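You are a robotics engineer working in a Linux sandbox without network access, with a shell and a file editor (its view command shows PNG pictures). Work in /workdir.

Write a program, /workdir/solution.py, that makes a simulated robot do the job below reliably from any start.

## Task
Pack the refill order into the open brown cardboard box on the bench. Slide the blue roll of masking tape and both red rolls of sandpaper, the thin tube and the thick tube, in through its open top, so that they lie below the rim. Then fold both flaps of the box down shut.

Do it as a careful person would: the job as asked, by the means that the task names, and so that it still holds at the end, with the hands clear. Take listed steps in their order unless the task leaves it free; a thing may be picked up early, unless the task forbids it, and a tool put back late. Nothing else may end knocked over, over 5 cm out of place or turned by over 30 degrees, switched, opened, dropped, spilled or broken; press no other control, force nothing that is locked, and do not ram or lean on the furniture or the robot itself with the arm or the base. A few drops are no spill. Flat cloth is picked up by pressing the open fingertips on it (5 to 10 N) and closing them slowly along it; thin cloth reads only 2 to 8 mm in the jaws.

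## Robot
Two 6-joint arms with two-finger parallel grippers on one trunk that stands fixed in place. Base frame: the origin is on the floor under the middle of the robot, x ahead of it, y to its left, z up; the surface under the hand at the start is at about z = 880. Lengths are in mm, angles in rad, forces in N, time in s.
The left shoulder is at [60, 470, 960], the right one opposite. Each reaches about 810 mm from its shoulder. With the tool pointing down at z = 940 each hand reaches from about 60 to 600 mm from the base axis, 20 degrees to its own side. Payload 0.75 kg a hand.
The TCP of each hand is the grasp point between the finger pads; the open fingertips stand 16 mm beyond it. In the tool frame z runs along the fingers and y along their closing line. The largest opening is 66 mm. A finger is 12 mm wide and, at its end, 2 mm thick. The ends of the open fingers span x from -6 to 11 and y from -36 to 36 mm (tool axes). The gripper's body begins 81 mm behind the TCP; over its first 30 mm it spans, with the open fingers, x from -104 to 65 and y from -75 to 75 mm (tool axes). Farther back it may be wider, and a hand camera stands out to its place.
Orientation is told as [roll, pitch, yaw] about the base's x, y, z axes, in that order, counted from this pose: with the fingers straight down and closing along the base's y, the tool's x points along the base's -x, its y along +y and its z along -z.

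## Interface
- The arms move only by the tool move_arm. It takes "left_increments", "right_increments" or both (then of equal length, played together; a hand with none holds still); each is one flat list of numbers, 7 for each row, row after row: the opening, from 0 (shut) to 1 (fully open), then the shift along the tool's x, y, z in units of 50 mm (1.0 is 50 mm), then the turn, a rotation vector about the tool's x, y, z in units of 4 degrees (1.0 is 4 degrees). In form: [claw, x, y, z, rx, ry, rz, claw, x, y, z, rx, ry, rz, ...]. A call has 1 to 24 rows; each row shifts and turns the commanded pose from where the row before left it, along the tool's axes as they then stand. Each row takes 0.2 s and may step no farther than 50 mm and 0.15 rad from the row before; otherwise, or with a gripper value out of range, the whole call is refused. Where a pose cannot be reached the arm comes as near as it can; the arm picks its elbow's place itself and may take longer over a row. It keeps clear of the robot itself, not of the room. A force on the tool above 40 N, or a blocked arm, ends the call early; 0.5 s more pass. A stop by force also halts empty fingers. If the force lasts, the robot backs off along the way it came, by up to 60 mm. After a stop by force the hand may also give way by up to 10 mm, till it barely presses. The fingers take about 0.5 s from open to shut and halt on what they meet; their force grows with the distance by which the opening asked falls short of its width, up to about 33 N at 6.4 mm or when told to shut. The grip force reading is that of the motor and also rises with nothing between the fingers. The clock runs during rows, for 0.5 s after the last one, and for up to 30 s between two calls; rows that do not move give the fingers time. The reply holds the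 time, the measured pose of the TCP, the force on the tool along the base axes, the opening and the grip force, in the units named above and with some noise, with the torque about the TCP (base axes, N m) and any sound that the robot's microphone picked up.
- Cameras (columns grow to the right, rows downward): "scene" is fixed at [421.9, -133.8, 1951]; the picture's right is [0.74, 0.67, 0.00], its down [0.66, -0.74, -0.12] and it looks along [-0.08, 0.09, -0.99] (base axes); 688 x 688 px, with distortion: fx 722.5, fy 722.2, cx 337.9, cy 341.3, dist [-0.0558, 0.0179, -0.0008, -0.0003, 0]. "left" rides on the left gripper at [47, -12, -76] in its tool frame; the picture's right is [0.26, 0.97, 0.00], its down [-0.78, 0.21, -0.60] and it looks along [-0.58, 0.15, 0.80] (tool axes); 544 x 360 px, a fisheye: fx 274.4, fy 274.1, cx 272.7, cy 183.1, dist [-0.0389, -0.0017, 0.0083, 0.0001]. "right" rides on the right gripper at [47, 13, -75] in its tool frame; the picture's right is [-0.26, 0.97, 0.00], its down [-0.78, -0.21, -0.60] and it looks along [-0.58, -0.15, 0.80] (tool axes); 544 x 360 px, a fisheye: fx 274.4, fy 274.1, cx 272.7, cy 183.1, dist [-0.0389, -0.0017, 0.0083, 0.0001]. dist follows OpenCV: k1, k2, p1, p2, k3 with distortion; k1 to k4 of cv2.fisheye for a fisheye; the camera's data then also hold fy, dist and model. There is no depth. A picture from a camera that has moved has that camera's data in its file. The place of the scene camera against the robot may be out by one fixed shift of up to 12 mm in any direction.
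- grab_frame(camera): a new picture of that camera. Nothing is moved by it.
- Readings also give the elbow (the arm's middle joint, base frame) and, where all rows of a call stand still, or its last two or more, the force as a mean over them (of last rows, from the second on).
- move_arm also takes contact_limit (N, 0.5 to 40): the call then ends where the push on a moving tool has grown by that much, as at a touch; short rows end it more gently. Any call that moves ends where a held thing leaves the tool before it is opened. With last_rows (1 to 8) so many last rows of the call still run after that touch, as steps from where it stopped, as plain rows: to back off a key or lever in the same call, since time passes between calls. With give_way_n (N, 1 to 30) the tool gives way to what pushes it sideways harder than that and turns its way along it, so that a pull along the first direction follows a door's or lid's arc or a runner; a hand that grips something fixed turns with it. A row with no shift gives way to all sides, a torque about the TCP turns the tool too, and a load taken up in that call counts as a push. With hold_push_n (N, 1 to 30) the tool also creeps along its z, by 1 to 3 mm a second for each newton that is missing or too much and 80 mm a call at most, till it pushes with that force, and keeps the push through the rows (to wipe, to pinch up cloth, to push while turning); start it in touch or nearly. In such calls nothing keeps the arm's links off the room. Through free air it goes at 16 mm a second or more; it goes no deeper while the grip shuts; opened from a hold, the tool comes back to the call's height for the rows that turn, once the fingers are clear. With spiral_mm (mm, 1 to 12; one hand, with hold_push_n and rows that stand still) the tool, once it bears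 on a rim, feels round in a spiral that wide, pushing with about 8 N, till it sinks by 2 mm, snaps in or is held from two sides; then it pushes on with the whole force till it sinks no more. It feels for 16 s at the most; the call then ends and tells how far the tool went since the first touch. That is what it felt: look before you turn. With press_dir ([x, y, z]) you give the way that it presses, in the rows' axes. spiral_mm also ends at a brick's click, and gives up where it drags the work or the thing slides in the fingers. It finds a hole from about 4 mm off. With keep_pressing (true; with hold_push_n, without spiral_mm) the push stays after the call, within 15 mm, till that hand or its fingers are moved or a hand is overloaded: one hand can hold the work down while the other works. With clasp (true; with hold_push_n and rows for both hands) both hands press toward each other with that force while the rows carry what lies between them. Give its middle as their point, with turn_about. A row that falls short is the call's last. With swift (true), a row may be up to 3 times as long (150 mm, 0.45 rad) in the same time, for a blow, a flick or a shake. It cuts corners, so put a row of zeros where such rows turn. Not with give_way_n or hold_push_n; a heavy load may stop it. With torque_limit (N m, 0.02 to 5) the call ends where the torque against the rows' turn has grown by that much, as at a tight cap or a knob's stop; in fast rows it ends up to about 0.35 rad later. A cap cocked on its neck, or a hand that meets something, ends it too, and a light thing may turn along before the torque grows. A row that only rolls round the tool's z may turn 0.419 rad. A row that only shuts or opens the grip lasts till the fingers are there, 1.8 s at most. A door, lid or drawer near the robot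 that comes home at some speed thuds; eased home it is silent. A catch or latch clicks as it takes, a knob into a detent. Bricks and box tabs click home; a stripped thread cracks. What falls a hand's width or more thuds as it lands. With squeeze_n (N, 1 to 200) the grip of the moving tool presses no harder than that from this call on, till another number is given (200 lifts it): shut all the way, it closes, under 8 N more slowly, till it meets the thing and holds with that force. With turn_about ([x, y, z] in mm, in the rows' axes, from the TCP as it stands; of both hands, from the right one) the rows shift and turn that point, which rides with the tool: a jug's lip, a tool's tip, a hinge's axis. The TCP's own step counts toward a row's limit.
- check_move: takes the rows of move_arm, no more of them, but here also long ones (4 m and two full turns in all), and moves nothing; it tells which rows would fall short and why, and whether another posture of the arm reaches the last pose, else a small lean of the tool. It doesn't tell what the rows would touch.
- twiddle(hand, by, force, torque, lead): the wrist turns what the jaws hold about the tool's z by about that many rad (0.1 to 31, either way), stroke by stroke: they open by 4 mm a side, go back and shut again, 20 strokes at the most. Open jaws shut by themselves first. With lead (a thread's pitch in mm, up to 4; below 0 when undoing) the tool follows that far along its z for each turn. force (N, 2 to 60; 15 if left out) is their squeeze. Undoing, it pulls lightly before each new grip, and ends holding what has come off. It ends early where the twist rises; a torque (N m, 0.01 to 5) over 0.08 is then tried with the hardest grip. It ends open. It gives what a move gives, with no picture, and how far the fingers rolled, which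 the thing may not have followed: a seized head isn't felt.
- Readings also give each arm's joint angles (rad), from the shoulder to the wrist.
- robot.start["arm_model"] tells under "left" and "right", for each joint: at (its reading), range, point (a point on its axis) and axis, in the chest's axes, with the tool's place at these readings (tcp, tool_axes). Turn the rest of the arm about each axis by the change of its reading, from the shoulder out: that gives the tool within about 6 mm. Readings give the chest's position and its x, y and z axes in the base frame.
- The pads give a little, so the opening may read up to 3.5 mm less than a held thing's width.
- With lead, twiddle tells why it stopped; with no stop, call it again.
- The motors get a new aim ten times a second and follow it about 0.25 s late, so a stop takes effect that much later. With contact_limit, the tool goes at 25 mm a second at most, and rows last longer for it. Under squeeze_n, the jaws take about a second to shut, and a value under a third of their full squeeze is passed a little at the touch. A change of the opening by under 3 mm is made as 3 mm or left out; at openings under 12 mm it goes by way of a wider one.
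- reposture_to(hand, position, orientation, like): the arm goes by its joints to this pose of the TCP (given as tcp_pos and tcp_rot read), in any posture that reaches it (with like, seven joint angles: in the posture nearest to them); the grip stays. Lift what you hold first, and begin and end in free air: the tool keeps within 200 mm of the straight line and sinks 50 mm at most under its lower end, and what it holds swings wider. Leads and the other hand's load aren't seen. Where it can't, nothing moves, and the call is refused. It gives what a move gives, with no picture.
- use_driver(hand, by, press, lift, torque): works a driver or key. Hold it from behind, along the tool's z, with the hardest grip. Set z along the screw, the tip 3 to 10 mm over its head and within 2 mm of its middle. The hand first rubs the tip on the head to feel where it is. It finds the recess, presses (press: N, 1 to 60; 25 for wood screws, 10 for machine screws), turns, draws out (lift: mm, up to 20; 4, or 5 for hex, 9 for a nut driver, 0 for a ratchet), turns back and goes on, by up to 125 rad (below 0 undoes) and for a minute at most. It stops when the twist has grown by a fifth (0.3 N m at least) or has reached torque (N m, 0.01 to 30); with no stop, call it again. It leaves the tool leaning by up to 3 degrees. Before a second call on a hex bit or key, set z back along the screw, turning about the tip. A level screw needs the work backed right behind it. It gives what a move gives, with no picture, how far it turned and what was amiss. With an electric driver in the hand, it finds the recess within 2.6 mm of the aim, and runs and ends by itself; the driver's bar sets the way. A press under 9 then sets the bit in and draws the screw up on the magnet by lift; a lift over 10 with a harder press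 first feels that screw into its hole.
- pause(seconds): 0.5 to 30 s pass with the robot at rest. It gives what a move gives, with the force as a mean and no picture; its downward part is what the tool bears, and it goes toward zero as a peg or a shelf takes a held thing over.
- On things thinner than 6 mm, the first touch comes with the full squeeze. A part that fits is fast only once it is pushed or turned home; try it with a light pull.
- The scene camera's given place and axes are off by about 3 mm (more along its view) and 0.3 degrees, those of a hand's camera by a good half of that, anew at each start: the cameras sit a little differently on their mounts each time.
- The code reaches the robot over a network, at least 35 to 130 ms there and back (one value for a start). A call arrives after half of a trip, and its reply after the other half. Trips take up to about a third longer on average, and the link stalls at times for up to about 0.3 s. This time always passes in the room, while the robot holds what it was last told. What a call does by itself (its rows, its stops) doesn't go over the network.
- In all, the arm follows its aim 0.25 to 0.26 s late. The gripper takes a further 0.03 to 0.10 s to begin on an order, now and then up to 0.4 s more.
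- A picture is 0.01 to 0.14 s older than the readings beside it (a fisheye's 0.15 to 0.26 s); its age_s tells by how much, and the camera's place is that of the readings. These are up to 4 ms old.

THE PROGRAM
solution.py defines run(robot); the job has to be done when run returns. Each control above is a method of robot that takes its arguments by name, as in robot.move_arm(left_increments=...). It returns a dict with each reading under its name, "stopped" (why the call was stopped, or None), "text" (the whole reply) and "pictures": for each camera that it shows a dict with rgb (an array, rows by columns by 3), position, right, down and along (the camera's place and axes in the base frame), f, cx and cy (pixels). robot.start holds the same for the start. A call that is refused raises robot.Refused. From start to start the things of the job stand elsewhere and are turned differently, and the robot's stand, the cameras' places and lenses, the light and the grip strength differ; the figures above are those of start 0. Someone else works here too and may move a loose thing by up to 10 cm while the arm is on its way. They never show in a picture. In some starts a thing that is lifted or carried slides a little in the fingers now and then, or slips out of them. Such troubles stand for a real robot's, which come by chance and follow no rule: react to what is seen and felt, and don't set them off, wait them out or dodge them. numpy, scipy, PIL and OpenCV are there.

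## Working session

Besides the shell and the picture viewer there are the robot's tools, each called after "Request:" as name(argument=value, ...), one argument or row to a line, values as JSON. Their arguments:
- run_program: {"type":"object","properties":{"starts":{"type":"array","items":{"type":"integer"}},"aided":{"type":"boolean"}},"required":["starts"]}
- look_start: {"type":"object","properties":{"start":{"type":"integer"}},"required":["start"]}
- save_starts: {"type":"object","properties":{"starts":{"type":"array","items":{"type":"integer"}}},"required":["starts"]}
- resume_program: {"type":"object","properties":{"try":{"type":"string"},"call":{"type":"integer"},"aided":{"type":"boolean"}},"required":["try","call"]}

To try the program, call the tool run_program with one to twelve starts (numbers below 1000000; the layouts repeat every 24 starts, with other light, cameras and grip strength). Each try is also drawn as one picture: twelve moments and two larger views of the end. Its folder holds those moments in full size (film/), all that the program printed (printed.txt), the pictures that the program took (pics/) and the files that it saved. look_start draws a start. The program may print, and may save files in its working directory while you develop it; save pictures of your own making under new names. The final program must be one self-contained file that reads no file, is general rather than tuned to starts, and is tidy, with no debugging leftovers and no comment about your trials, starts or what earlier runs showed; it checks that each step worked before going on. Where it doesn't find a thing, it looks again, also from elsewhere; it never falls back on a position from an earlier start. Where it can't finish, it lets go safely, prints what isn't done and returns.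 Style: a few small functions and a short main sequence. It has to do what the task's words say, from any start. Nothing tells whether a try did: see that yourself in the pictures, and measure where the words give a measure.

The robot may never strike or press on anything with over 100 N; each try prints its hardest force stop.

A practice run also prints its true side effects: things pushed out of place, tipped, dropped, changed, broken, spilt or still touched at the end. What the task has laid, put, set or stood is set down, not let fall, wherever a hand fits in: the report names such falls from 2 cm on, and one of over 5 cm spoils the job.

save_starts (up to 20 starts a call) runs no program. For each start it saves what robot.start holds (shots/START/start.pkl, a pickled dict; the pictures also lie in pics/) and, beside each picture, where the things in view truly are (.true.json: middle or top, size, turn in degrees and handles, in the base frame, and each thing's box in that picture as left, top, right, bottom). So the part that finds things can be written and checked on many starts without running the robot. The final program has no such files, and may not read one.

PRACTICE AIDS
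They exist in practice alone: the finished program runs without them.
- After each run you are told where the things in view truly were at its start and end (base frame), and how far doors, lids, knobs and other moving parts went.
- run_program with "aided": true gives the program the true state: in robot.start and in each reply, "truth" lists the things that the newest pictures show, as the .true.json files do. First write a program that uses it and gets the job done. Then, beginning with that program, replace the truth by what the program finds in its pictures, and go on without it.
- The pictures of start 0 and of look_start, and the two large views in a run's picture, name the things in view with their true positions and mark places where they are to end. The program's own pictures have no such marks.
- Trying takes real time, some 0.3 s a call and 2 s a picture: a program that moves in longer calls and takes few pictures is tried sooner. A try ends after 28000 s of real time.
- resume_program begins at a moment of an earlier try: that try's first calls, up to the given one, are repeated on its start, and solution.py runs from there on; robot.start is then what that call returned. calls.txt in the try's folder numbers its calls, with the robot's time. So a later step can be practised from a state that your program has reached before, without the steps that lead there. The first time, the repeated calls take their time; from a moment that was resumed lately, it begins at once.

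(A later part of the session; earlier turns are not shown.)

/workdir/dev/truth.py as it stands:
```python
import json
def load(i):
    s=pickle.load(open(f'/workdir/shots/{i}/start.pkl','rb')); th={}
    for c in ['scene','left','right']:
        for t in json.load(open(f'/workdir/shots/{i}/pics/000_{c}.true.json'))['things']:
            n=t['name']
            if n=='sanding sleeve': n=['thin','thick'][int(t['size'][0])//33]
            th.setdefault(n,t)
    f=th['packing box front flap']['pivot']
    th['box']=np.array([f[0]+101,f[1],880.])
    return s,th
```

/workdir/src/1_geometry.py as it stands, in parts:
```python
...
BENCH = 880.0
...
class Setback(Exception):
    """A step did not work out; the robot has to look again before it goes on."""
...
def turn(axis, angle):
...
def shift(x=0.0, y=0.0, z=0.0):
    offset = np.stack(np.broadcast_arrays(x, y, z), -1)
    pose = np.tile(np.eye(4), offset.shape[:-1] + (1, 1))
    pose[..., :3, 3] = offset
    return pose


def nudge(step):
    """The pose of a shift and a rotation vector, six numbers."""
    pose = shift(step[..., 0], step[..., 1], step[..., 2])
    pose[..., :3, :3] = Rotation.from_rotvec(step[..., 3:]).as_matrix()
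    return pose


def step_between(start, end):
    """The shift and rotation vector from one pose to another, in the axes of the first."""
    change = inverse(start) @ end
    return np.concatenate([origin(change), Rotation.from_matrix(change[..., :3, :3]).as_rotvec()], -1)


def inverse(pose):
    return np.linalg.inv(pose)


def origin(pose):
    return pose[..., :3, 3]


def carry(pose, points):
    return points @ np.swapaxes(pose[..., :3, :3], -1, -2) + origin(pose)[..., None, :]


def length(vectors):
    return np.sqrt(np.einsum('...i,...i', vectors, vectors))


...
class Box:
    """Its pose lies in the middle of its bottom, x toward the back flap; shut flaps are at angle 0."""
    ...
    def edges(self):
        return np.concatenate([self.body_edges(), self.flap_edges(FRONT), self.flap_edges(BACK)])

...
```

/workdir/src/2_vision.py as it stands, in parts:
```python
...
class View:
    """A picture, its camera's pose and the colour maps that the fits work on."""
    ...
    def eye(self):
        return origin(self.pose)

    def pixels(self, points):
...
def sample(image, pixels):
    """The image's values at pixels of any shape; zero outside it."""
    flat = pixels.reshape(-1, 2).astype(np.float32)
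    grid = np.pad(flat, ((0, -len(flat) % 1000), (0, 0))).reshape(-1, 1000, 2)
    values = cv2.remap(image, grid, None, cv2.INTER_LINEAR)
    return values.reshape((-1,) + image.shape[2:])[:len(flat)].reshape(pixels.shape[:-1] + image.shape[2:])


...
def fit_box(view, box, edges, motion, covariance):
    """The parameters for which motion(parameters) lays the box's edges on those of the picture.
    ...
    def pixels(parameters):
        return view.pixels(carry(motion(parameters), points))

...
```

```bash
cd /workdir; cat > dev/t11.py <<'EOF'
import pickle,numpy as np
for i in range(0,24):
    s=pickle.load(open(f'shots/{i}/start.pkl','rb'))
    print(i,s['chest position'],s['left_tcp_pos'],s['left_tcp_rot'],s['right_tcp_pos'],s['right_tcp_rot'], s['left_joint angles'][:4])
print(s.keys()); print(s['text'])
EOF
python3 dev/t11.py; cat runs/004_start0/printed.txt | head -70
```

```text
0 [-0.1, -0.0, 959.8] [300.1, 470.1, 1175.0] [0.0, 0.005, 0.005] [264.2, -119.8, 1180.3] [-0.007, 0.007, 0.002] [-0.002, -0.318, 0.0, 1.508]
1 [-0.1, 0.1, 960.0] [292.0, 201.5, 1181.1] [0.005, 0.005, 0.0] [300.5, -469.6, 1158.5] [0.002, 0.005, -0.002] [0.859, 0.084, 0.0, 1.049]
2 [0.1, -0.2, 960.0] [263.3, 122.8, 1180.4] [0.009, 0.007, 0.0] [271.7, -102.4, 1179.4] [-0.009, 0.003, 0.0] [1.04, 0.297, 0.0, 0.747]
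3 [0.0, -0.1, 959.9] [268.4, 110.3, 1180.0] [0.009, 0.007, -0.002] [300.5, -470.4, 1158.2] [-0.002, 0.007, 0.0] [1.044, 0.377, 0.0, 0.62]
4 [-0.0, -0.0, 959.9] [299.6, 189.7, 1180.4] [0.009, 0.005, -0.002] [300.4, -470.5, 1158.7] [-0.002, 0.005, -0.005] [0.864, 0.141, 0.0, 0.976]
5 [-0.1, -0.0, 960.1] [300.5, 470.2, 1174.5] [0.0, 0.006, -0.002] [251.9, -143.2, 1180.5] [-0.007, 0.007, 0.0] [-0.002, -0.318, 0.0, 1.51]
6 [-0.1, 0.0, 960.1] [300.2, 469.9, 1175.0] [-0.002, 0.005, 0.0] [265.2, -117.9, 1180.0] [-0.01, 0.007, 0.001] [0.0, -0.318, 0.0, 1.51]
7 [0.1, 0.0, 960.1] [254.8, 138.9, 1180.3] [0.011, 0.005, 0.0] [271.8, -101.5, 1178.6] [-0.009, 0.005, 0.002] [1.038, 0.209, 0.0, 0.88]
8 [0.1, -0.0, 960.0] [301.9, 185.5, 1180.7] [0.007, 0.007, -0.002] [300.7, -469.9, 1158.3] [0.0, 0.007, -0.003] [0.866, 0.161, 0.0, 0.948]
9 [0.1, 0.1, 960.0] [300.5, 469.9, 1157.9] [-0.002, 0.008, 0.0] [300.3, -469.7, 1157.9] [0.002, 0.007, 0.002] [-0.002, -0.335, 0.0, 1.585]
10 [0.0, 0.2, 959.8] [300.6, 469.8, 1176.5] [0.002, 0.007, 0.002] [292.3, -199.5, 1180.6] [-0.005, 0.007, 0.0] [0.002, -0.314, 0.0, 1.499]
11 [-0.0, 0.0, 959.9] [270.1, 107.0, 1180.4] [0.007, 0.005, -0.002] [300.5, -470.3, 1158.2] [-0.002, 0.007, -0.003] [1.045, 0.403, 0.0, 0.572]
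12 [0.2, -0.1, 959.9] [300.6, 469.9, 1177.4] [0.002, 0.007, 0.002] [260.1, -128.2, 1180.1] [-0.008, 0.01, 0.004] [0.002, -0.312, 0.0, 1.496]
13 [-0.0, 0.1, 960.0] [300.5, 469.8, 1157.7] [0.002, 0.007, 0.001] [255.9, -137.5, 1180.7] [-0.009, 0.004, 0.0] [0.002, -0.335, 0.0, 1.587]
14 [0.2, 0.1, 960.0] [252.6, 142.4, 1180.0] [0.009, 0.007, -0.002] [300.7, -470.3, 1157.9] [-0.002, 0.007, -0.004] [1.038, 0.19, 0.0, 0.909]
15 [0.0, 0.0, 960.0] [270.7, 106.1, 1179.7] [0.011, 0.005, 0.0] [300.8, -470.1, 1158.2] [-0.002, 0.007, -0.002] [1.045, 0.412, 0.0, 0.565]
16 [-0.1, 0.1, 960.1] [261.4, 126.6, 1180.0] [0.01, 0.005, 0.0] [263.9, -120.6, 1180.0] [-0.009, 0.005, 0.0] [1.04, 0.278, 0.0, 0.778]
17 [0.0, 0.0, 960.1] [258.1, 132.9, 1179.8] [0.01, 0.005, -0.002] [300.7, -470.4, 1158.1] [0.0, 0.007, 0.002] [1.038, 0.241, 0.0, 0.834]
18 [-0.1, 0.1, 960.0] [253.5, 142.2, 1180.3] [0.01, 0.006, 0.0] [300.5, -470.4, 1158.3] [-0.002, 0.006, -0.003] [1.038, 0.194, 0.0, 0.902]
19 [-0.2, -0.2, 959.9] [300.3, 470.8, 1158.6] [0.0, 0.005, 0.0] [300.7, -470.1, 1158.3] [0.002, 0.005, -0.003] [-0.002, -0.337, 0.0, 1.583]
20 [-0.2, -0.0, 960.0] [300.6, 469.5, 1178.7] [0.002, 0.007, 0.0] [256.1, -136.5, 1180.2] [-0.009, 0.005, 0.002] [0.003, -0.311, 0.0, 1.491]
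21 [-0.1, -0.1, 960.2] [298.4, 191.9, 1180.6] [0.007, 0.007, 0.0] [300.4, -470.3, 1158.3] [-0.002, 0.007, 0.002] [0.862, 0.131, 0.0, 0.99]
22 [-0.0, -0.2, 959.8] [256.0, 138.3, 1179.9] [0.011, 0.005, 0.0] [300.6, -470.4, 1158.2] [-0.002, 0.007, -0.003] [1.037, 0.215, 0.0, 0.874]
23 [-0.0, 0.0, 960.0] [299.3, 190.9, 1180.6] [0.009, 0.005, 0.0] [300.7, -470.1, 1158.5] [-0.002, 0.005, -0.002] [0.862, 0.138, 0.0, 0.981]
dict_keys(['stopped', 'text', 'time', 'left_tcp_pos', 'left_tcp_rot', 'left_ft_force', 'left_ft_torque', 'left_finger_gap', 'left_grip_force', 'left_joint angles', 'left_elbow', 'right_tcp_pos', 'right_tcp_rot', 'right_ft_force', 'right_ft_torque', 'right_finger_gap', 'right_grip_force', 'right_joint angles', 'right_elbow', 'chest position', 'chest axes', 'pictures', 'arm_model'])
time: 0.0
left_tcp_pos: [299.3, 190.9, 1180.6]
left_tcp_rot: [0.009, 0.005, 0.0]
left_ft_force: [0.1, -0.3, 0.9]
left_ft_torque: [-0.06, -0.01, 0.01]
left_finger_gap: 66.1
left_grip_force: 0.1
left_joint angles: [0.862, 0.138, 0.0, 0.981, -0.002, 2.035, 0.862]
left_elbow: [124.9, 393.9, 1249.1]
right_tcp_pos: [300.7, -470.1, 1158.5]
right_tcp_rot: [-0.002, 0.005, -0.002]
right_ft_force: [-0.3, -0.7, -0.1]
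right_ft_torque: [-0.01, 0.02, -0.02]
right_finger_gap: 66.1
right_grip_force: 0.0
right_joint angles: [0.002, -0.337, 0.0, 1.583, -0.002, 1.901, 0.0]
right_elbow: [17.1, -469.8, 1262.9]
chest position: [-0.0, 0.0, 960.0]
chest axes: [[1.0, 0.0, 0.0], [0.0, 1.0, 0.0], [0.0, 0.0, 1.0]]
left [ 300.  470. 1160.] err [ 1.6  0.  -1.4] [-0.   1.1  0.2] dq [-0.   1.  -0.5 -0.   0.7 -0.2] F [12.6, 0.9, 11.0]  
far 625.161500427626
right [ 400.  -92. 1138.] err [-0.7 -1.4  1.1] [ 0.4  0.3 -0.1] dq [-0.2 -2.6  4.7  0.7 -2.2  0.3] F [-8.6, -8.5, -5.8]  
right [ 430.  -20. 1120.] err [  5.9   1.2 -19.1] [-1.3  1.5 -0.6] dq [-0.5  1.9 -0.1  0.2  0.3  0.1] F [20.4, 24.3, 12.5]  
right [ 470.   20. 1100.] err [-2.8  0.5  5.7] [0.2 0.2 0. ] dq [ 0.2 -0.1 -0.8  0.2  0.9  0.3] F [-1.5, -0.3, 4.6]  
right [ 470.   20. 1030.] err [ -0.9   2.6 -15.9] [-1.3  1.5  0.2] dq [ 0.1  1.8 -1.   0.3  1.2 -0.1] F [15.2, 18.7, 3.7]  
right [470.  20. 970.] err [-1.1  2.7  2.7] [0.1 0.2 0.2] dq [ 0.2  0.1 -0.8  0.3  0.7 -0.2] F [4.2, 4.6, 5.8]  
right [ 470.   20. 1100.] err [-0.6 -0.4 -4.3] [-0.2  0.4 -0.2] dq [-0.  -0.1  0.9  0.1 -0.3  0.1] F [-12.9, -14.2, -10.0]  
right [ 470.    0. 1110.] err [  3.6   2.5 -20.5] [-1.4  1.3 -0. ] dq [-0.   1.9 -0.1 -0.2  0.2 -0. ] F [19.7, 18.7, 6.9]  
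right [ 470.    0. 1110.] err [  2.8   2.2 -18.8] [-1.1  1.8 -0.3] dq [-0.1  1.7 -0.1  0.2  0.3  0.5] F [5.1, 5.8, -2.4]  
right [ 440.  -40. 1120.] err [  5.7   2.3 -18.5] [-0.9  1.4  0.2] dq [-0.5  1.9  0.1  0.8 -0.3 -0.7] F [9.8, 9.3, -0.6]  
right [ 440.  -40. 1120.] err [  3.5   2.4 -15.4] [-1.   1.2 -0.3] dq [-0.1  1.7 -0.3  0.1  0.3  0.1] F [18.9, 20.1, 11.7]  
right [ 470. -210. 1060.] err [ 3.6  4.4 -4.7] [0.3 0.4 0.7] dq [-0.   1.5 -1.4  0.5  0.2 -0.6] F [13.5, 8.0, 4.9]  
right [ 470. -210. 1030.] err [  1.9   0.1 -10.9] [-0.7  1.6  0.1] dq [-0.   1.7 -0.6 -0.2  0.6  0.2] F [18.4, 7.5, 3.1]  
right [ 470. -240. 1060.] err [  3.4   0.5 -10.5] [-0.3  1.6 -0.1] dq [-0.   1.6 -0.5 -0.2  0.1  0.4] F [16.0, 2.6, -0.7]  
right [ 410. -210. 1150.] err [  5.    1.1 -11.7] [-0.5  1.5  0.2] dq [-0.6  1.5  0.2  0.7 -0.1 -0.8] F [-0.2, -1.7, -7.7]  
right [ 300. -470. 1160.] err [ 6.3 -0.1 -2.1] [0.9 0.3 0.1] dq [-0.7  1.2 -0.6  1.  -0.3 -0.6] F [11.0, 1.9, 7.4]  
left [ 410.  120. 1150.] err [ 0.4 -0.8 -2. ] [0.7 0.2 0. ] dq [-0.2  1.8 -2.8  0.5  1.9  0.2] F [-2.7, 2.3, 0.4]  
left [ 430.   60. 1120.] err [  3.7  -3.3 -21.5] [2.2 1.5 0.2] dq [-0.1  2.3 -0.4  0.6  0.7 -0.2] F [19.9, -19.5, 10.0]  
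left [ 470.   20. 1100.] err [-2.7 -1.1  0.4] [ 0.6 -0.  -0.1] dq [-0.4  0.1 -0.4  0.6  0.7 -0.3] F [1.2, -3.6, 7.7]  
left [ 470.   20. 1030.] err [ 0.2 -1.1 -0.7] [ 0.6 -0.  -0.1] dq [-0.2  0.4 -0.6  0.5  0.7 -0.3] F [2.1, -2.8, 6.5]  
left [470.  20. 970.] err [-0.4 -1.1  1.5] [ 0.5 -0.1 -0.2] dq [-0.2  0.1 -0.7  0.6  0.8 -0.2] F [2.2, -3.0, 6.0]  
left [ 470.   20. 1100.] err [  2.   -4.  -29.8] [ 2.2  1.7 -0.3] dq [-0.2  2.4  0.7  0.1 -0.3  0.2] F [-2.4, 1.8, -8.3]  
left [ 470.   40. 1110.] err [  5.5  -5.5 -23.7] [2.  0.9 0. ] dq [-0.4  2.7 -0.7  1.1 -0.  -0.3] F [17.9, -16.5, 5.0]  
left [ 470.   40. 1110.] err [  3.5  -3.9 -23.7] [1.9 1.7 0.1] dq [-0.3  2.3 -0.3  0.8  0.2 -0.6] F [6.0, -5.0, -3.0]  
left [ 440.   80. 1120.] err [  2.7  -3.8 -21.3] [ 1.9  1.1 -0.1] dq [-0.3  1.9  0.5  0.5 -0.1 -0. ] F [7.1, -5.6, -0.7]  
left [ 440.   80. 1120.] err [  2.2  -3.2 -18.8] [1.8 1.4 0.2] dq [-0.2  1.8  0.2  0.6  0.2 -0.4] F [-0.6, 0.6, -6.0]  
left [ 470.  250. 1060.] err [-2.6 -3.1  3.9] [-0.2 -0.7 -0.4] dq [-0.6 -0.7  0.4  0.2 -0.4 -0.2] F [1.9, -1.9, 4.5]  
left [ 470.  250. 1030.] err [  1.9  -1.4 -13.1] [ 1.3  1.5 -0.2] dq [-0.3  1.8 -0.5  0.9  0.3 -0.5] F [19.4, -5.7, 3.4]  
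left [ 470.  280. 1060.] err [  5.1  -0.6 -13.5] [ 1.2  1.3 -0.2] dq [-0.3  1.9 -0.9  1.2 -0.3 -0.4] F [18.9, -1.4, -1.3]  
left [ 410.  250. 1150.] err [  4.1  -2.7 -13.3] [ 1.   1.8 -0.2] dq [ 0.   1.8 -0.1 -0.1  0.4  0.2] F [-1.0, 1.3, -9.9]  
left [ 300.  470. 1160.] err [ 7.3  0.  -3.1] [ 0.   0.4 -0.2] dq [-0.1  1.4 -0.6 -0.  -0.4  0.2] F [12.4, -0.5, 8.7]  
right grip 0 0.0 23.1 
right [ 305.  -65. 1140.] err [-0.1 -5.6  2.9] [-0.3  0.2 -0.3] dq [-0.3 -0.5  0.1 -0.   0.9  0. ] F [-7.2, -13.8, -6.9]  
right [ 305.  -65. 1030.] err [1.1 1.3 2.7] [-0.6  0.4 -0. ] dq [ 0.   0.7 -1.6 -0.1  1.6 -0.1] F [6.4, 7.6, 4.8]  
right [ 391.  -65. 1061.] err [-2.1 -0.6  1.8] [0.1 0.  0. ] dq [ 0.2 -0.4  0.2 -0.   0.   0.1] F [-12.4, -12.9, -8.2]  
flaps [('packing box inside', None, None), ('packing box front flap', 68.7, [387.0, 20.0, 1029.0]), ('packing box back flap', 88.0, [569.0, 20.0, 1032.0]), ('packing box', None, [470.0, 20.0, 930.0])]
right [ 331.  -65. 1056.] err [  3.1   1.3 -13. ] [-1.3  1.  -0. ] dq [-0.3  1.7 -0.2  0.2  0.3 -0.4] F [11.0, 15.0, 4.9]  
flaps [('packing box inside', None, None), ('packing box front flap', 68.6, [387.0, 20.0, 1029.0]), ('packing box back flap', 88.0, [569.0, 20.0, 1032.0]), ('packing box', None, [470.0, 20.0, 930.0])]
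right [ 428.  -65. 1030.] err [-1.8 -0.7  4.1] [-0.1  0.3  0.1] dq [ 0.1 -0.2 -0.5  0.1  1.   0.1] F [-9.7, -8.9, -1.4]  
flaps [('packing box front flap', 27.7, [413.0, 20.0, 1006.0]), ('packing box back flap', 88.0, [569.0, 20.0, 1032.0]), ('packing box', None, [470.0, 20.0, 930.0])]
right [ 379.  -65. 1065.] err [  6.7   2.1 -14.3] [-0.9  0.9  0.1] dq [-0.6  2.  -0.6  0.4 -0.2 -0.8] F [13.1, 13.5, 3.4]  
flaps [('packing box inside', None, None), ('packing box front flap', 25.6, [414.0, 20.0, 1004.0]), ('packing box back flap', 88.0, [569.0, 20.0, 1032.0]), ('packing box', None, [470.0, 20.0, 930.0])]
right [436. -65. 995.] err [1.2 2.1 9.3] [ 0.3 -0.3  0.1] dq [ 0.1  0.  -1.6 -0.   1.2  0.2] F [2.7, 3.6, 11.0]  ['heard: thud']
flaps [('packing box front flap', -0.0, [419.0, 20.0, 982.0]), ('packing box back flap', 88.0, [570.0, 20.0, 1032.0]), ('packing box', None, [470.0, 20.0, 930.0])]
right [436. -65. 985.] err [ 2.8  3.5 18.9] [ 1.2 -1.  -0. ] dq [-0.  -0.6 -2.4  0.1  1.4  0.2] F [-6.4, -6.0, -3.5] stopped in row 1 (right hand): the force on the tool changed by as much as was asked; the commanded pose now lies on the row's line, as far along as the tool got ["stopped in row 1 (right hand): the force on the tool changed by as much as was asked; the commanded pose now lies on the row's line, as far along as the tool got"]
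flaps [('packing box front flap', -0.0, [421.0, 22.0, 982.0]), ('packing box back flap', 88.0, [571.0, 22.0, 1032.0]), ('packing box', None, [472.0, 22.0, 930.0])]
right [ 436.  -65. 1125.] err [0.4 0.4 6.1] [ 0.6 -0.5  0.1] dq [-0.1  0.  -1.   0.2  0.3 -0.2] F [-15.2, -18.3, -12.4]  
flaps [('packing box front flap', -0.0, [421.0, 22.0, 982.0]), ('packing box back flap', 88.0, [571.0, 22.0, 1032.0]), ('packing box', None, [472.0, 22.0, 930.0])]
flaps [('packing box front flap', -0.0, [421.0, 22.0, 982.0]), ('packing box back flap', 88.0, [571.0, 22.0, 1032.0]), ('packing box', None, [472.0, 22.0, 930.0])]
```

```bash
cd /workdir; cat > dev/t12.py <<'EOF'
import sys,time,pickle,glob
exec(open('src/1_geometry.py').read()+open('src/2_vision.py').read()); exec(open('dev/truth.py').read())
ims=[]
for i in map(int,sys.argv[1:]):
    s,t=load(i)
    v=View(s['pictures']['scene'])
    g=np.mgrid[200:900:3,-800:800:3,880:881].transpose(1,2,3,0)[::-1,::-1,0]
    px=v.pixels(g)
    im=sample(v.picture['rgb'][:,:,::-1].copy(),px)
    bench = v.pixels(np.mgrid[330:800:6, -450:450:6, BENCH:BENCH + 1].reshape(3, -1).T)
    ref=np.median(sample(v.yellow,bench)[sample(v.warm,bench)>0.35])
    m=(v.yellow<ref-0.14)&(v.maps['red']<0.5)&(v.maps['blue']<0.7)
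    o=np.zeros(m.shape+(3,),np.uint8); o[m]=255; o[m&v.robot]=(0,0,160); o[m&(v.picture['rgb'][...,0]>248)]=(0,200,0)
    ims.append(np.vstack([im,sample(o,px)]))
cv2.imwrite('dev/z.png',np.vstack([np.hstack(ims[k:k+3]) for k in range(0,len(ims),3)]))
EOF
python3 dev/t12.py 58 6 75 3 56 19 72 60 74
```

```text
(no output)
```

View /workdir/dev/z.png

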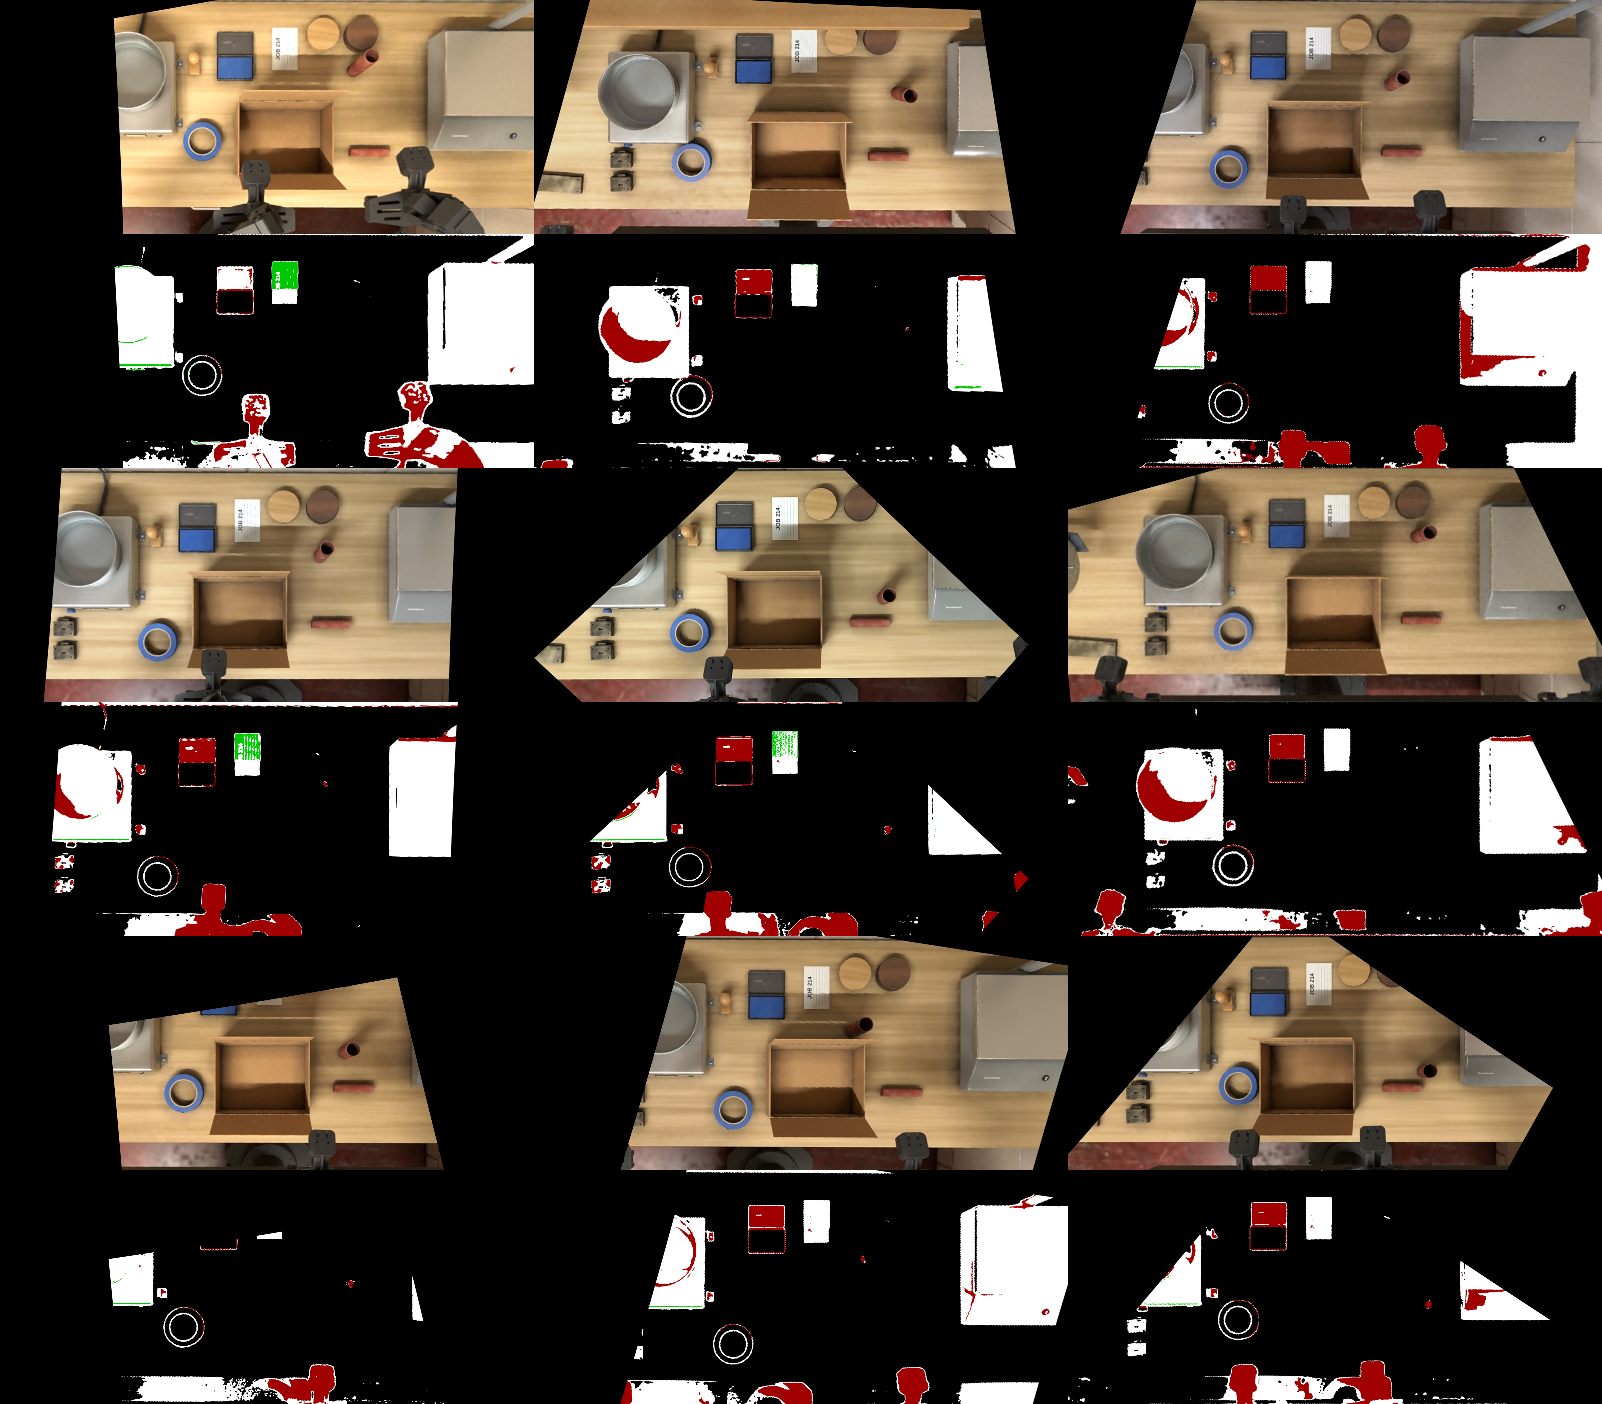

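```bash
cd /workdir; cat > src/3_arm.py <<'EOF'
# ------------------------------------------------------------------ the arms

UPPER_ARM, FOREARM, HAND, KINK = 305.85, 300.0, 199.8, 0.196
MAX_GAP, FINGERTIP = 66.0, 16.0
DOWN = turn(Y, np.pi)
JOINT_LOW = np.array([-1.7, -1.5, 0.32, -2.95, 0.3, -2.95])
JOINT_HIGH = np.array([1.7, 1.35, 2.6, 2.95, 2.0, 2.95])
LIFT = np.array([0, -1.0, 0, 0, 0, 0])


def tool_axes(azimuth, tilt, roll=0.0):
    """Fingers that point down, leaned by the tilt toward the azimuth and rolled about themselves."""
    return turn(Z, azimuth) @ turn(Y, -tilt) @ DOWN @ turn(Z, roll)


def chain(shoulder, joints):
    """The poses of the forearm, at the elbow, and of the tool."""
    q = np.moveaxis(joints, -1, 0)
    forearm = shoulder @ turn(Z, q[0]) @ turn(Y, q[1]) @ shift(z=UPPER_ARM) @ turn(Y, q[2])
    return forearm, forearm @ shift(z=FOREARM) @ turn(Z, q[3]) @ turn(Y, q[4]) @ turn(Z, q[5]) @ shift(z=HAND)


def solve(shoulder, tool):
    """The joints for a tool pose; the elbow's bend is negative where it is out of reach."""
    x, y, z = np.moveaxis(origin(tool @ shift(z=-HAND)) - origin(shoulder), -1, 0)
    cosine = (x * x + y * y + z * z - UPPER_ARM ** 2 - FOREARM ** 2) / (2 * UPPER_ARM * FOREARM)
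    bend = np.arccos(np.clip(cosine, -1, 1))
    waist = np.arctan2(y, x)
    pitch = np.arctan2(np.hypot(x, y), z) - np.arctan2(FOREARM * np.sin(bend), UPPER_ARM + FOREARM * np.cos(bend))
    wrist = turn(Y, -pitch - bend) @ turn(Z, -waist) @ tool
    return np.stack([waist, pitch, bend - 3 * np.maximum(cosine - 1, 0), np.arctan2(wrist[..., 1, 2], wrist[..., 0, 2]),
                     np.arccos(np.clip(wrist[..., 2, 2], -1, 1)), np.arctan2(wrist[..., 2, 1], -wrist[..., 2, 0])], -1)


def strain(joints):
    """How far the joints are beyond their comfortable range, in which the wrist is never straight."""
    return np.sum(np.maximum(JOINT_LOW - joints, 0) + np.maximum(joints - JOINT_HIGH, 0), -1)


def finger_balls(gap):
    slices = [(14, 5, 0, 3), (2, 8, 0, 8), (-10, 13, 0, 14), (-24, 19, 1, 20), (-38, 25, 3, 25), (-50, 28, 4, 27),
              (-65, 20, 5, 27)]
    return np.array([[2 + u * (half - 0.4 * (outer - inner)), v * (gap + inner + outer) / 2, z, (outer - inner) / 2]
                     for z, half, inner, outer in slices for u in (-1, 1) for v in (-1, 1)])


def body_balls(side):
    rail = [[u * x, y, -88, 13] for y, x in [(-65, 13), (-45, 16), (-24, 20), (0, 22), (24, 20), (45, 16), (65, 13)]
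            for u in (-1, 1)]
    mount = [[x, y, z, 13] for x, z in [(-100, -122), (-93, -104), (-70, -126), (-68, -112)] for y in (-12, 12)]
    camera = [[55, -12 * side, -82, 13], [40, 0, -88, 10], [-45, 0, -124, 15]]
    return np.array(rail + mount + camera + [[0, 0, z, 36] for z in (-120, -145, -170, -200)], float)


def moved(pose, balls):
    """Spheres, as rows of x, y, z and radius, carried to one pose or to many."""
    centres = carry(pose, balls[:, :3])
    return np.concatenate([centres, np.broadcast_to(balls[:, 3:], centres.shape[:-1] + (1,))], -1)


class Arm:
    """Moves one arm by its joints, making up for their lag and for the errors of their readings."""

    def __init__(self, robot, name):
        self.robot, self.name, self.side = robot, name, 1 if name == 'left' else -1
        self.shoulder = shift(60, 470 * self.side, 960)
        self.errors = np.zeros(9)
        self.doubt = np.diag(np.concatenate([np.radians([1.2, 0.8, 1.2, 3, 2.5, 3]), [6, 6, 2]]) ** 2)
        self.lags = np.radians([[0.4, 1.8, 0.6, 0.5, -0.2, 0.4], [-0.4, 0.0, -0.8, -0.5, 0.8, -0.4]])
        self.opening, self.load, self.grasp = MAX_GAP, None, None
        self.read(robot.start)
        self.command = solve(self.shoulder, self.read_pose)

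    def read(self, reply):
        angles = np.array(reply[f'{self.name}_joint angles'])[[0, 1, 3, 4, 5, 6]]
        self.reading = angles * [-self.side, 1, 1, -self.side, 1, -self.side] + [0, KINK, -KINK, 0, 0, 0]
        self.read_pose = shift(*reply[f'{self.name}_tcp_pos']) @ DOWN
        self.read_pose[:3, :3] = Rotation.from_euler('xyz', reply[f'{self.name}_tcp_rot']).as_matrix() @ DOWN[:3, :3]
        self.gap, self.reply = reply[f'{self.name}_finger_gap'], reply

    @property
    def joints(self):
        return self.reading + self.errors[:6]

    def correction(self, errors):
        """What turns a pose as the arm reads it now into the true one, given these errors."""
        true = chain(shift(*np.moveaxis(errors[..., 6:], -1, 0)) @ self.shoulder, self.reading + errors[..., :6])[1]
        return true @ inverse(chain(self.shoulder, self.reading)[1])

    @property
    def pose(self):
        return self.correction(self.errors) @ self.read_pose

    def chain(self, joints):
        return chain(shift(*self.errors[6:]) @ self.shoulder, joints)

    def solve(self, tool):
        return solve(shift(*self.errors[6:]) @ self.shoulder, tool)

    def balls(self, joints, gap):
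        """The spheres of the fingers, and those of the rest of the hand and the forearm."""
        forearm, tool = self.chain(joints)
        link = np.array([[0, 0, z, 40] for z in np.linspace(60, FOREARM - 30, 6)])
        return moved(tool, finger_balls(gap)), np.concatenate([moved(tool, body_balls(self.side)), moved(forearm, link)], -2)

    def send(self, steps, **options):
        rows = np.column_stack([np.full(len(steps), self.opening / MAX_GAP), steps / np.repeat([50, np.radians(4)], 3)])
        self.read(self.robot.move_arm(**{f'{self.name}_increments': rows.ravel().tolist()}, **options))
        if self.reply['stopped']:
            reason = self.reply['stopped']
            self.read(self.robot.reposture_to(hand=self.name, position=self.reply[f'{self.name}_tcp_pos'],
                                              orientation=self.reply[f'{self.name}_tcp_rot'],
                                              like=self.reply[f'{self.name}_joint angles']))
            self.command = solve(self.shoulder, self.read_pose)
            raise Setback(f'the {self.name} arm was {reason}')

    def play(self, path):
        """Command these joints in turn, one for each row."""
        for first in range(0, len(path), 24):
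            poses = chain(self.shoulder, np.vstack([self.command, path[first:first + 24]]))[1]
            self.command = path[first:first + 24][-1]
            self.send(step_between(poses[:-1], poses[1:]))

    def between(self, start, end, pace, ease=True):
        """The joints for rows that step no farther than the pace, and least at the ends."""
        def part(count):
            share = np.linspace(0, 1, count + 1)[:, None]
            return start + (end - start) * (share - ease * np.sin(2 * np.pi * share) / 10)
        poses = chain(self.shoulder, part(40))[1]
        steps = step_between(poses[:-1], poses[1:])
        rate = max(length(steps[:, :3]).max() / pace, length(steps[:, 3:]).max() / min(0.14, pace / 200))
        return part(int(40 * rate) + 1)[1:]

    def go(self, goals, pace=40.0):
        """Go through these joints; each joint's command leads by the lag it last had on that way."""
        path, here, lag = [self.command[None]], self.reading, self.reading - self.command
        for goal in np.atleast_2d(goals) - self.errors[:6]:
            moving, way = np.abs(goal - here) > 0.003, (goal > here).astype(int)
            lag = np.where(moving, self.lags[way, range(6)], lag)
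            path.append(self.between(path[-1][-1], here - lag, 45.0, ease=False))
            path.append(self.between(here - lag, goal - lag, pace))
            here = goal
        self.play(np.vstack(path[1:]))
        seen = self.lags[way, range(6)]
        self.lags[way, range(6)] += moving * np.clip(self.reading - self.command - seen, -0.012, 0.012)

    def reach(self, tool, pace=20.0, within=2.0):
        """Go to the tool pose and correct the rest; returns by how much it is still missed."""
        for _ in range(3):
            self.go(self.solve(tool), pace)
            miss = length(origin(self.pose) - origin(tool))
            if miss < within:
                break
        return miss

    def grip(self, opening, **options):
        self.opening = opening
        self.send(np.zeros((1, 6)), **options)

    def look(self):
        self.read(self.robot.pause(seconds=0.5))
        return View(self.robot.grab_frame(camera=self.name)['pictures'][self.name], self.correction(self.errors))

    def calibrate(self, view, box):
        """Update the errors from a view of the box; returns the view set right and the share matched."""
        tool = self.pose
        tried = self.correction(self.errors + 1e-4 * np.eye(9)) @ self.read_pose
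        slopes = step_between(tool, tried).T / 1e-4
        spread = slopes @ self.doubt @ slopes.T + np.diag(np.repeat([1.5, 0.006], 3) ** 2)
        step, information, share = fit_box(view, box, box.edges(), lambda s: tool @ inverse(tool @ nudge(s)), spread)
        if share > 0.4:
            gain = self.doubt @ slopes.T @ inverse(spread)
            self.errors = self.errors + gain @ step
            self.doubt = self.doubt - gain @ (spread - inverse(inverse(spread) + information)) @ gain.T
        view.pose = tool @ nudge(step) @ inverse(tool) @ view.pose
        return share


EOF
cat > dev/e3.py <<'EOF'
import pickle
def look_pose(arm, box, swing, tilt, roll, distance=260):
    target = origin(box.pose) + [0, 0, 70]
    x, y, _ = target - origin(arm.shoulder)
    tilts = tilt + np.linspace(0, 0.6, 20)
    poses = shift(*target) @ tool_axes(np.arctan2(y, x) - swing * arm.side, tilts, -roll * arm.side) @ shift(z=-distance)
    q = arm.solve(poses)
    return q[np.argmin(strain(q - [0, 0, 0.12, 0, 0, 0]))]

def run(robot):
    log = []
    arms = [Arm(robot, n) for n in ('left', 'right')]
    def go(a, q, **k):
        a.go(q, **k)
        q = np.atleast_2d(q)[-1]
        print(a.name, 'err', (origin(a.pose) - origin(a.chain(q)[1])).round(1), 'dq', np.degrees(a.joints - q).round(1), 'lag', np.degrees(a.reading - a.command).round(1), 'F', a.reply[a.name + '_ft_force'], a.reply['time'], 'reach' in a.reply['text'])
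    park = np.array([0, -0.2, 1.45, 0, 1.85, 0])
    for a in arms: go(a, park)
    r = robot.grab_frame(camera='scene'); log.append(('scene', r))
    c = [t for t in robot.start['truth'] if t['name'] == 'packing box'][0]['centre']
    box = Box(shift(c[0], c[1], BENCH), tuple(np.radians([115, 88])))
    for a in arms:
        for swing, tilt, roll in [(0, .5, 0), (.6, .6, 1.2), (-.6, .6, -1.2), (0.9, 0.5, 0), (0, .8, 0)]:
            go(a, look_pose(a, box, swing, tilt, roll))
            v = a.look(); log.append((a.name, a.reply, v.picture))
        q = a.solve(shift(c[0], c[1], 925) @ tool_axes(a.joints[0], .75))
        print('strain', strain(q))
        go(a, q + LIFT * .3)
        v = a.look(); log.append((a.name, a.reply, v.picture))
        for k in range(3): go(a, q + LIFT * .25, pace=20)
        for k in range(3): go(a, q + LIFT * .15, pace=20)
        v = a.look(); log.append((a.name, a.reply, v.picture))
        go(a, q + LIFT * .3)
        go(a, park)
        before = a.reading
        t = a.reply['time']
        r = robot.reposture_to(hand=a.name, position=a.reply[a.name + '_tcp_pos'], orientation=a.reply[a.name + '_tcp_rot'], like=a.reply[a.name + '_joint angles'])
        a.command = solve(a.shoulder, a.read_pose); a.read(r)
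        print('reposture', r['time'] - t, np.degrees(a.reading - before).round(2), [l for l in r['text'].split('\n') if not l.startswith(('left_', 'right_', 'chest'))])
        go(a, park + [0, .2, -.2, 0, 0, 0]); go(a, park)
    pickle.dump((c, log), open('log.pkl', 'wb'))
EOF
cat src/1_geometry.py src/2_vision.py src/3_arm.py dev/e3.py > solution.py; python3 -c "import solution"
```

```text
(no output)
```

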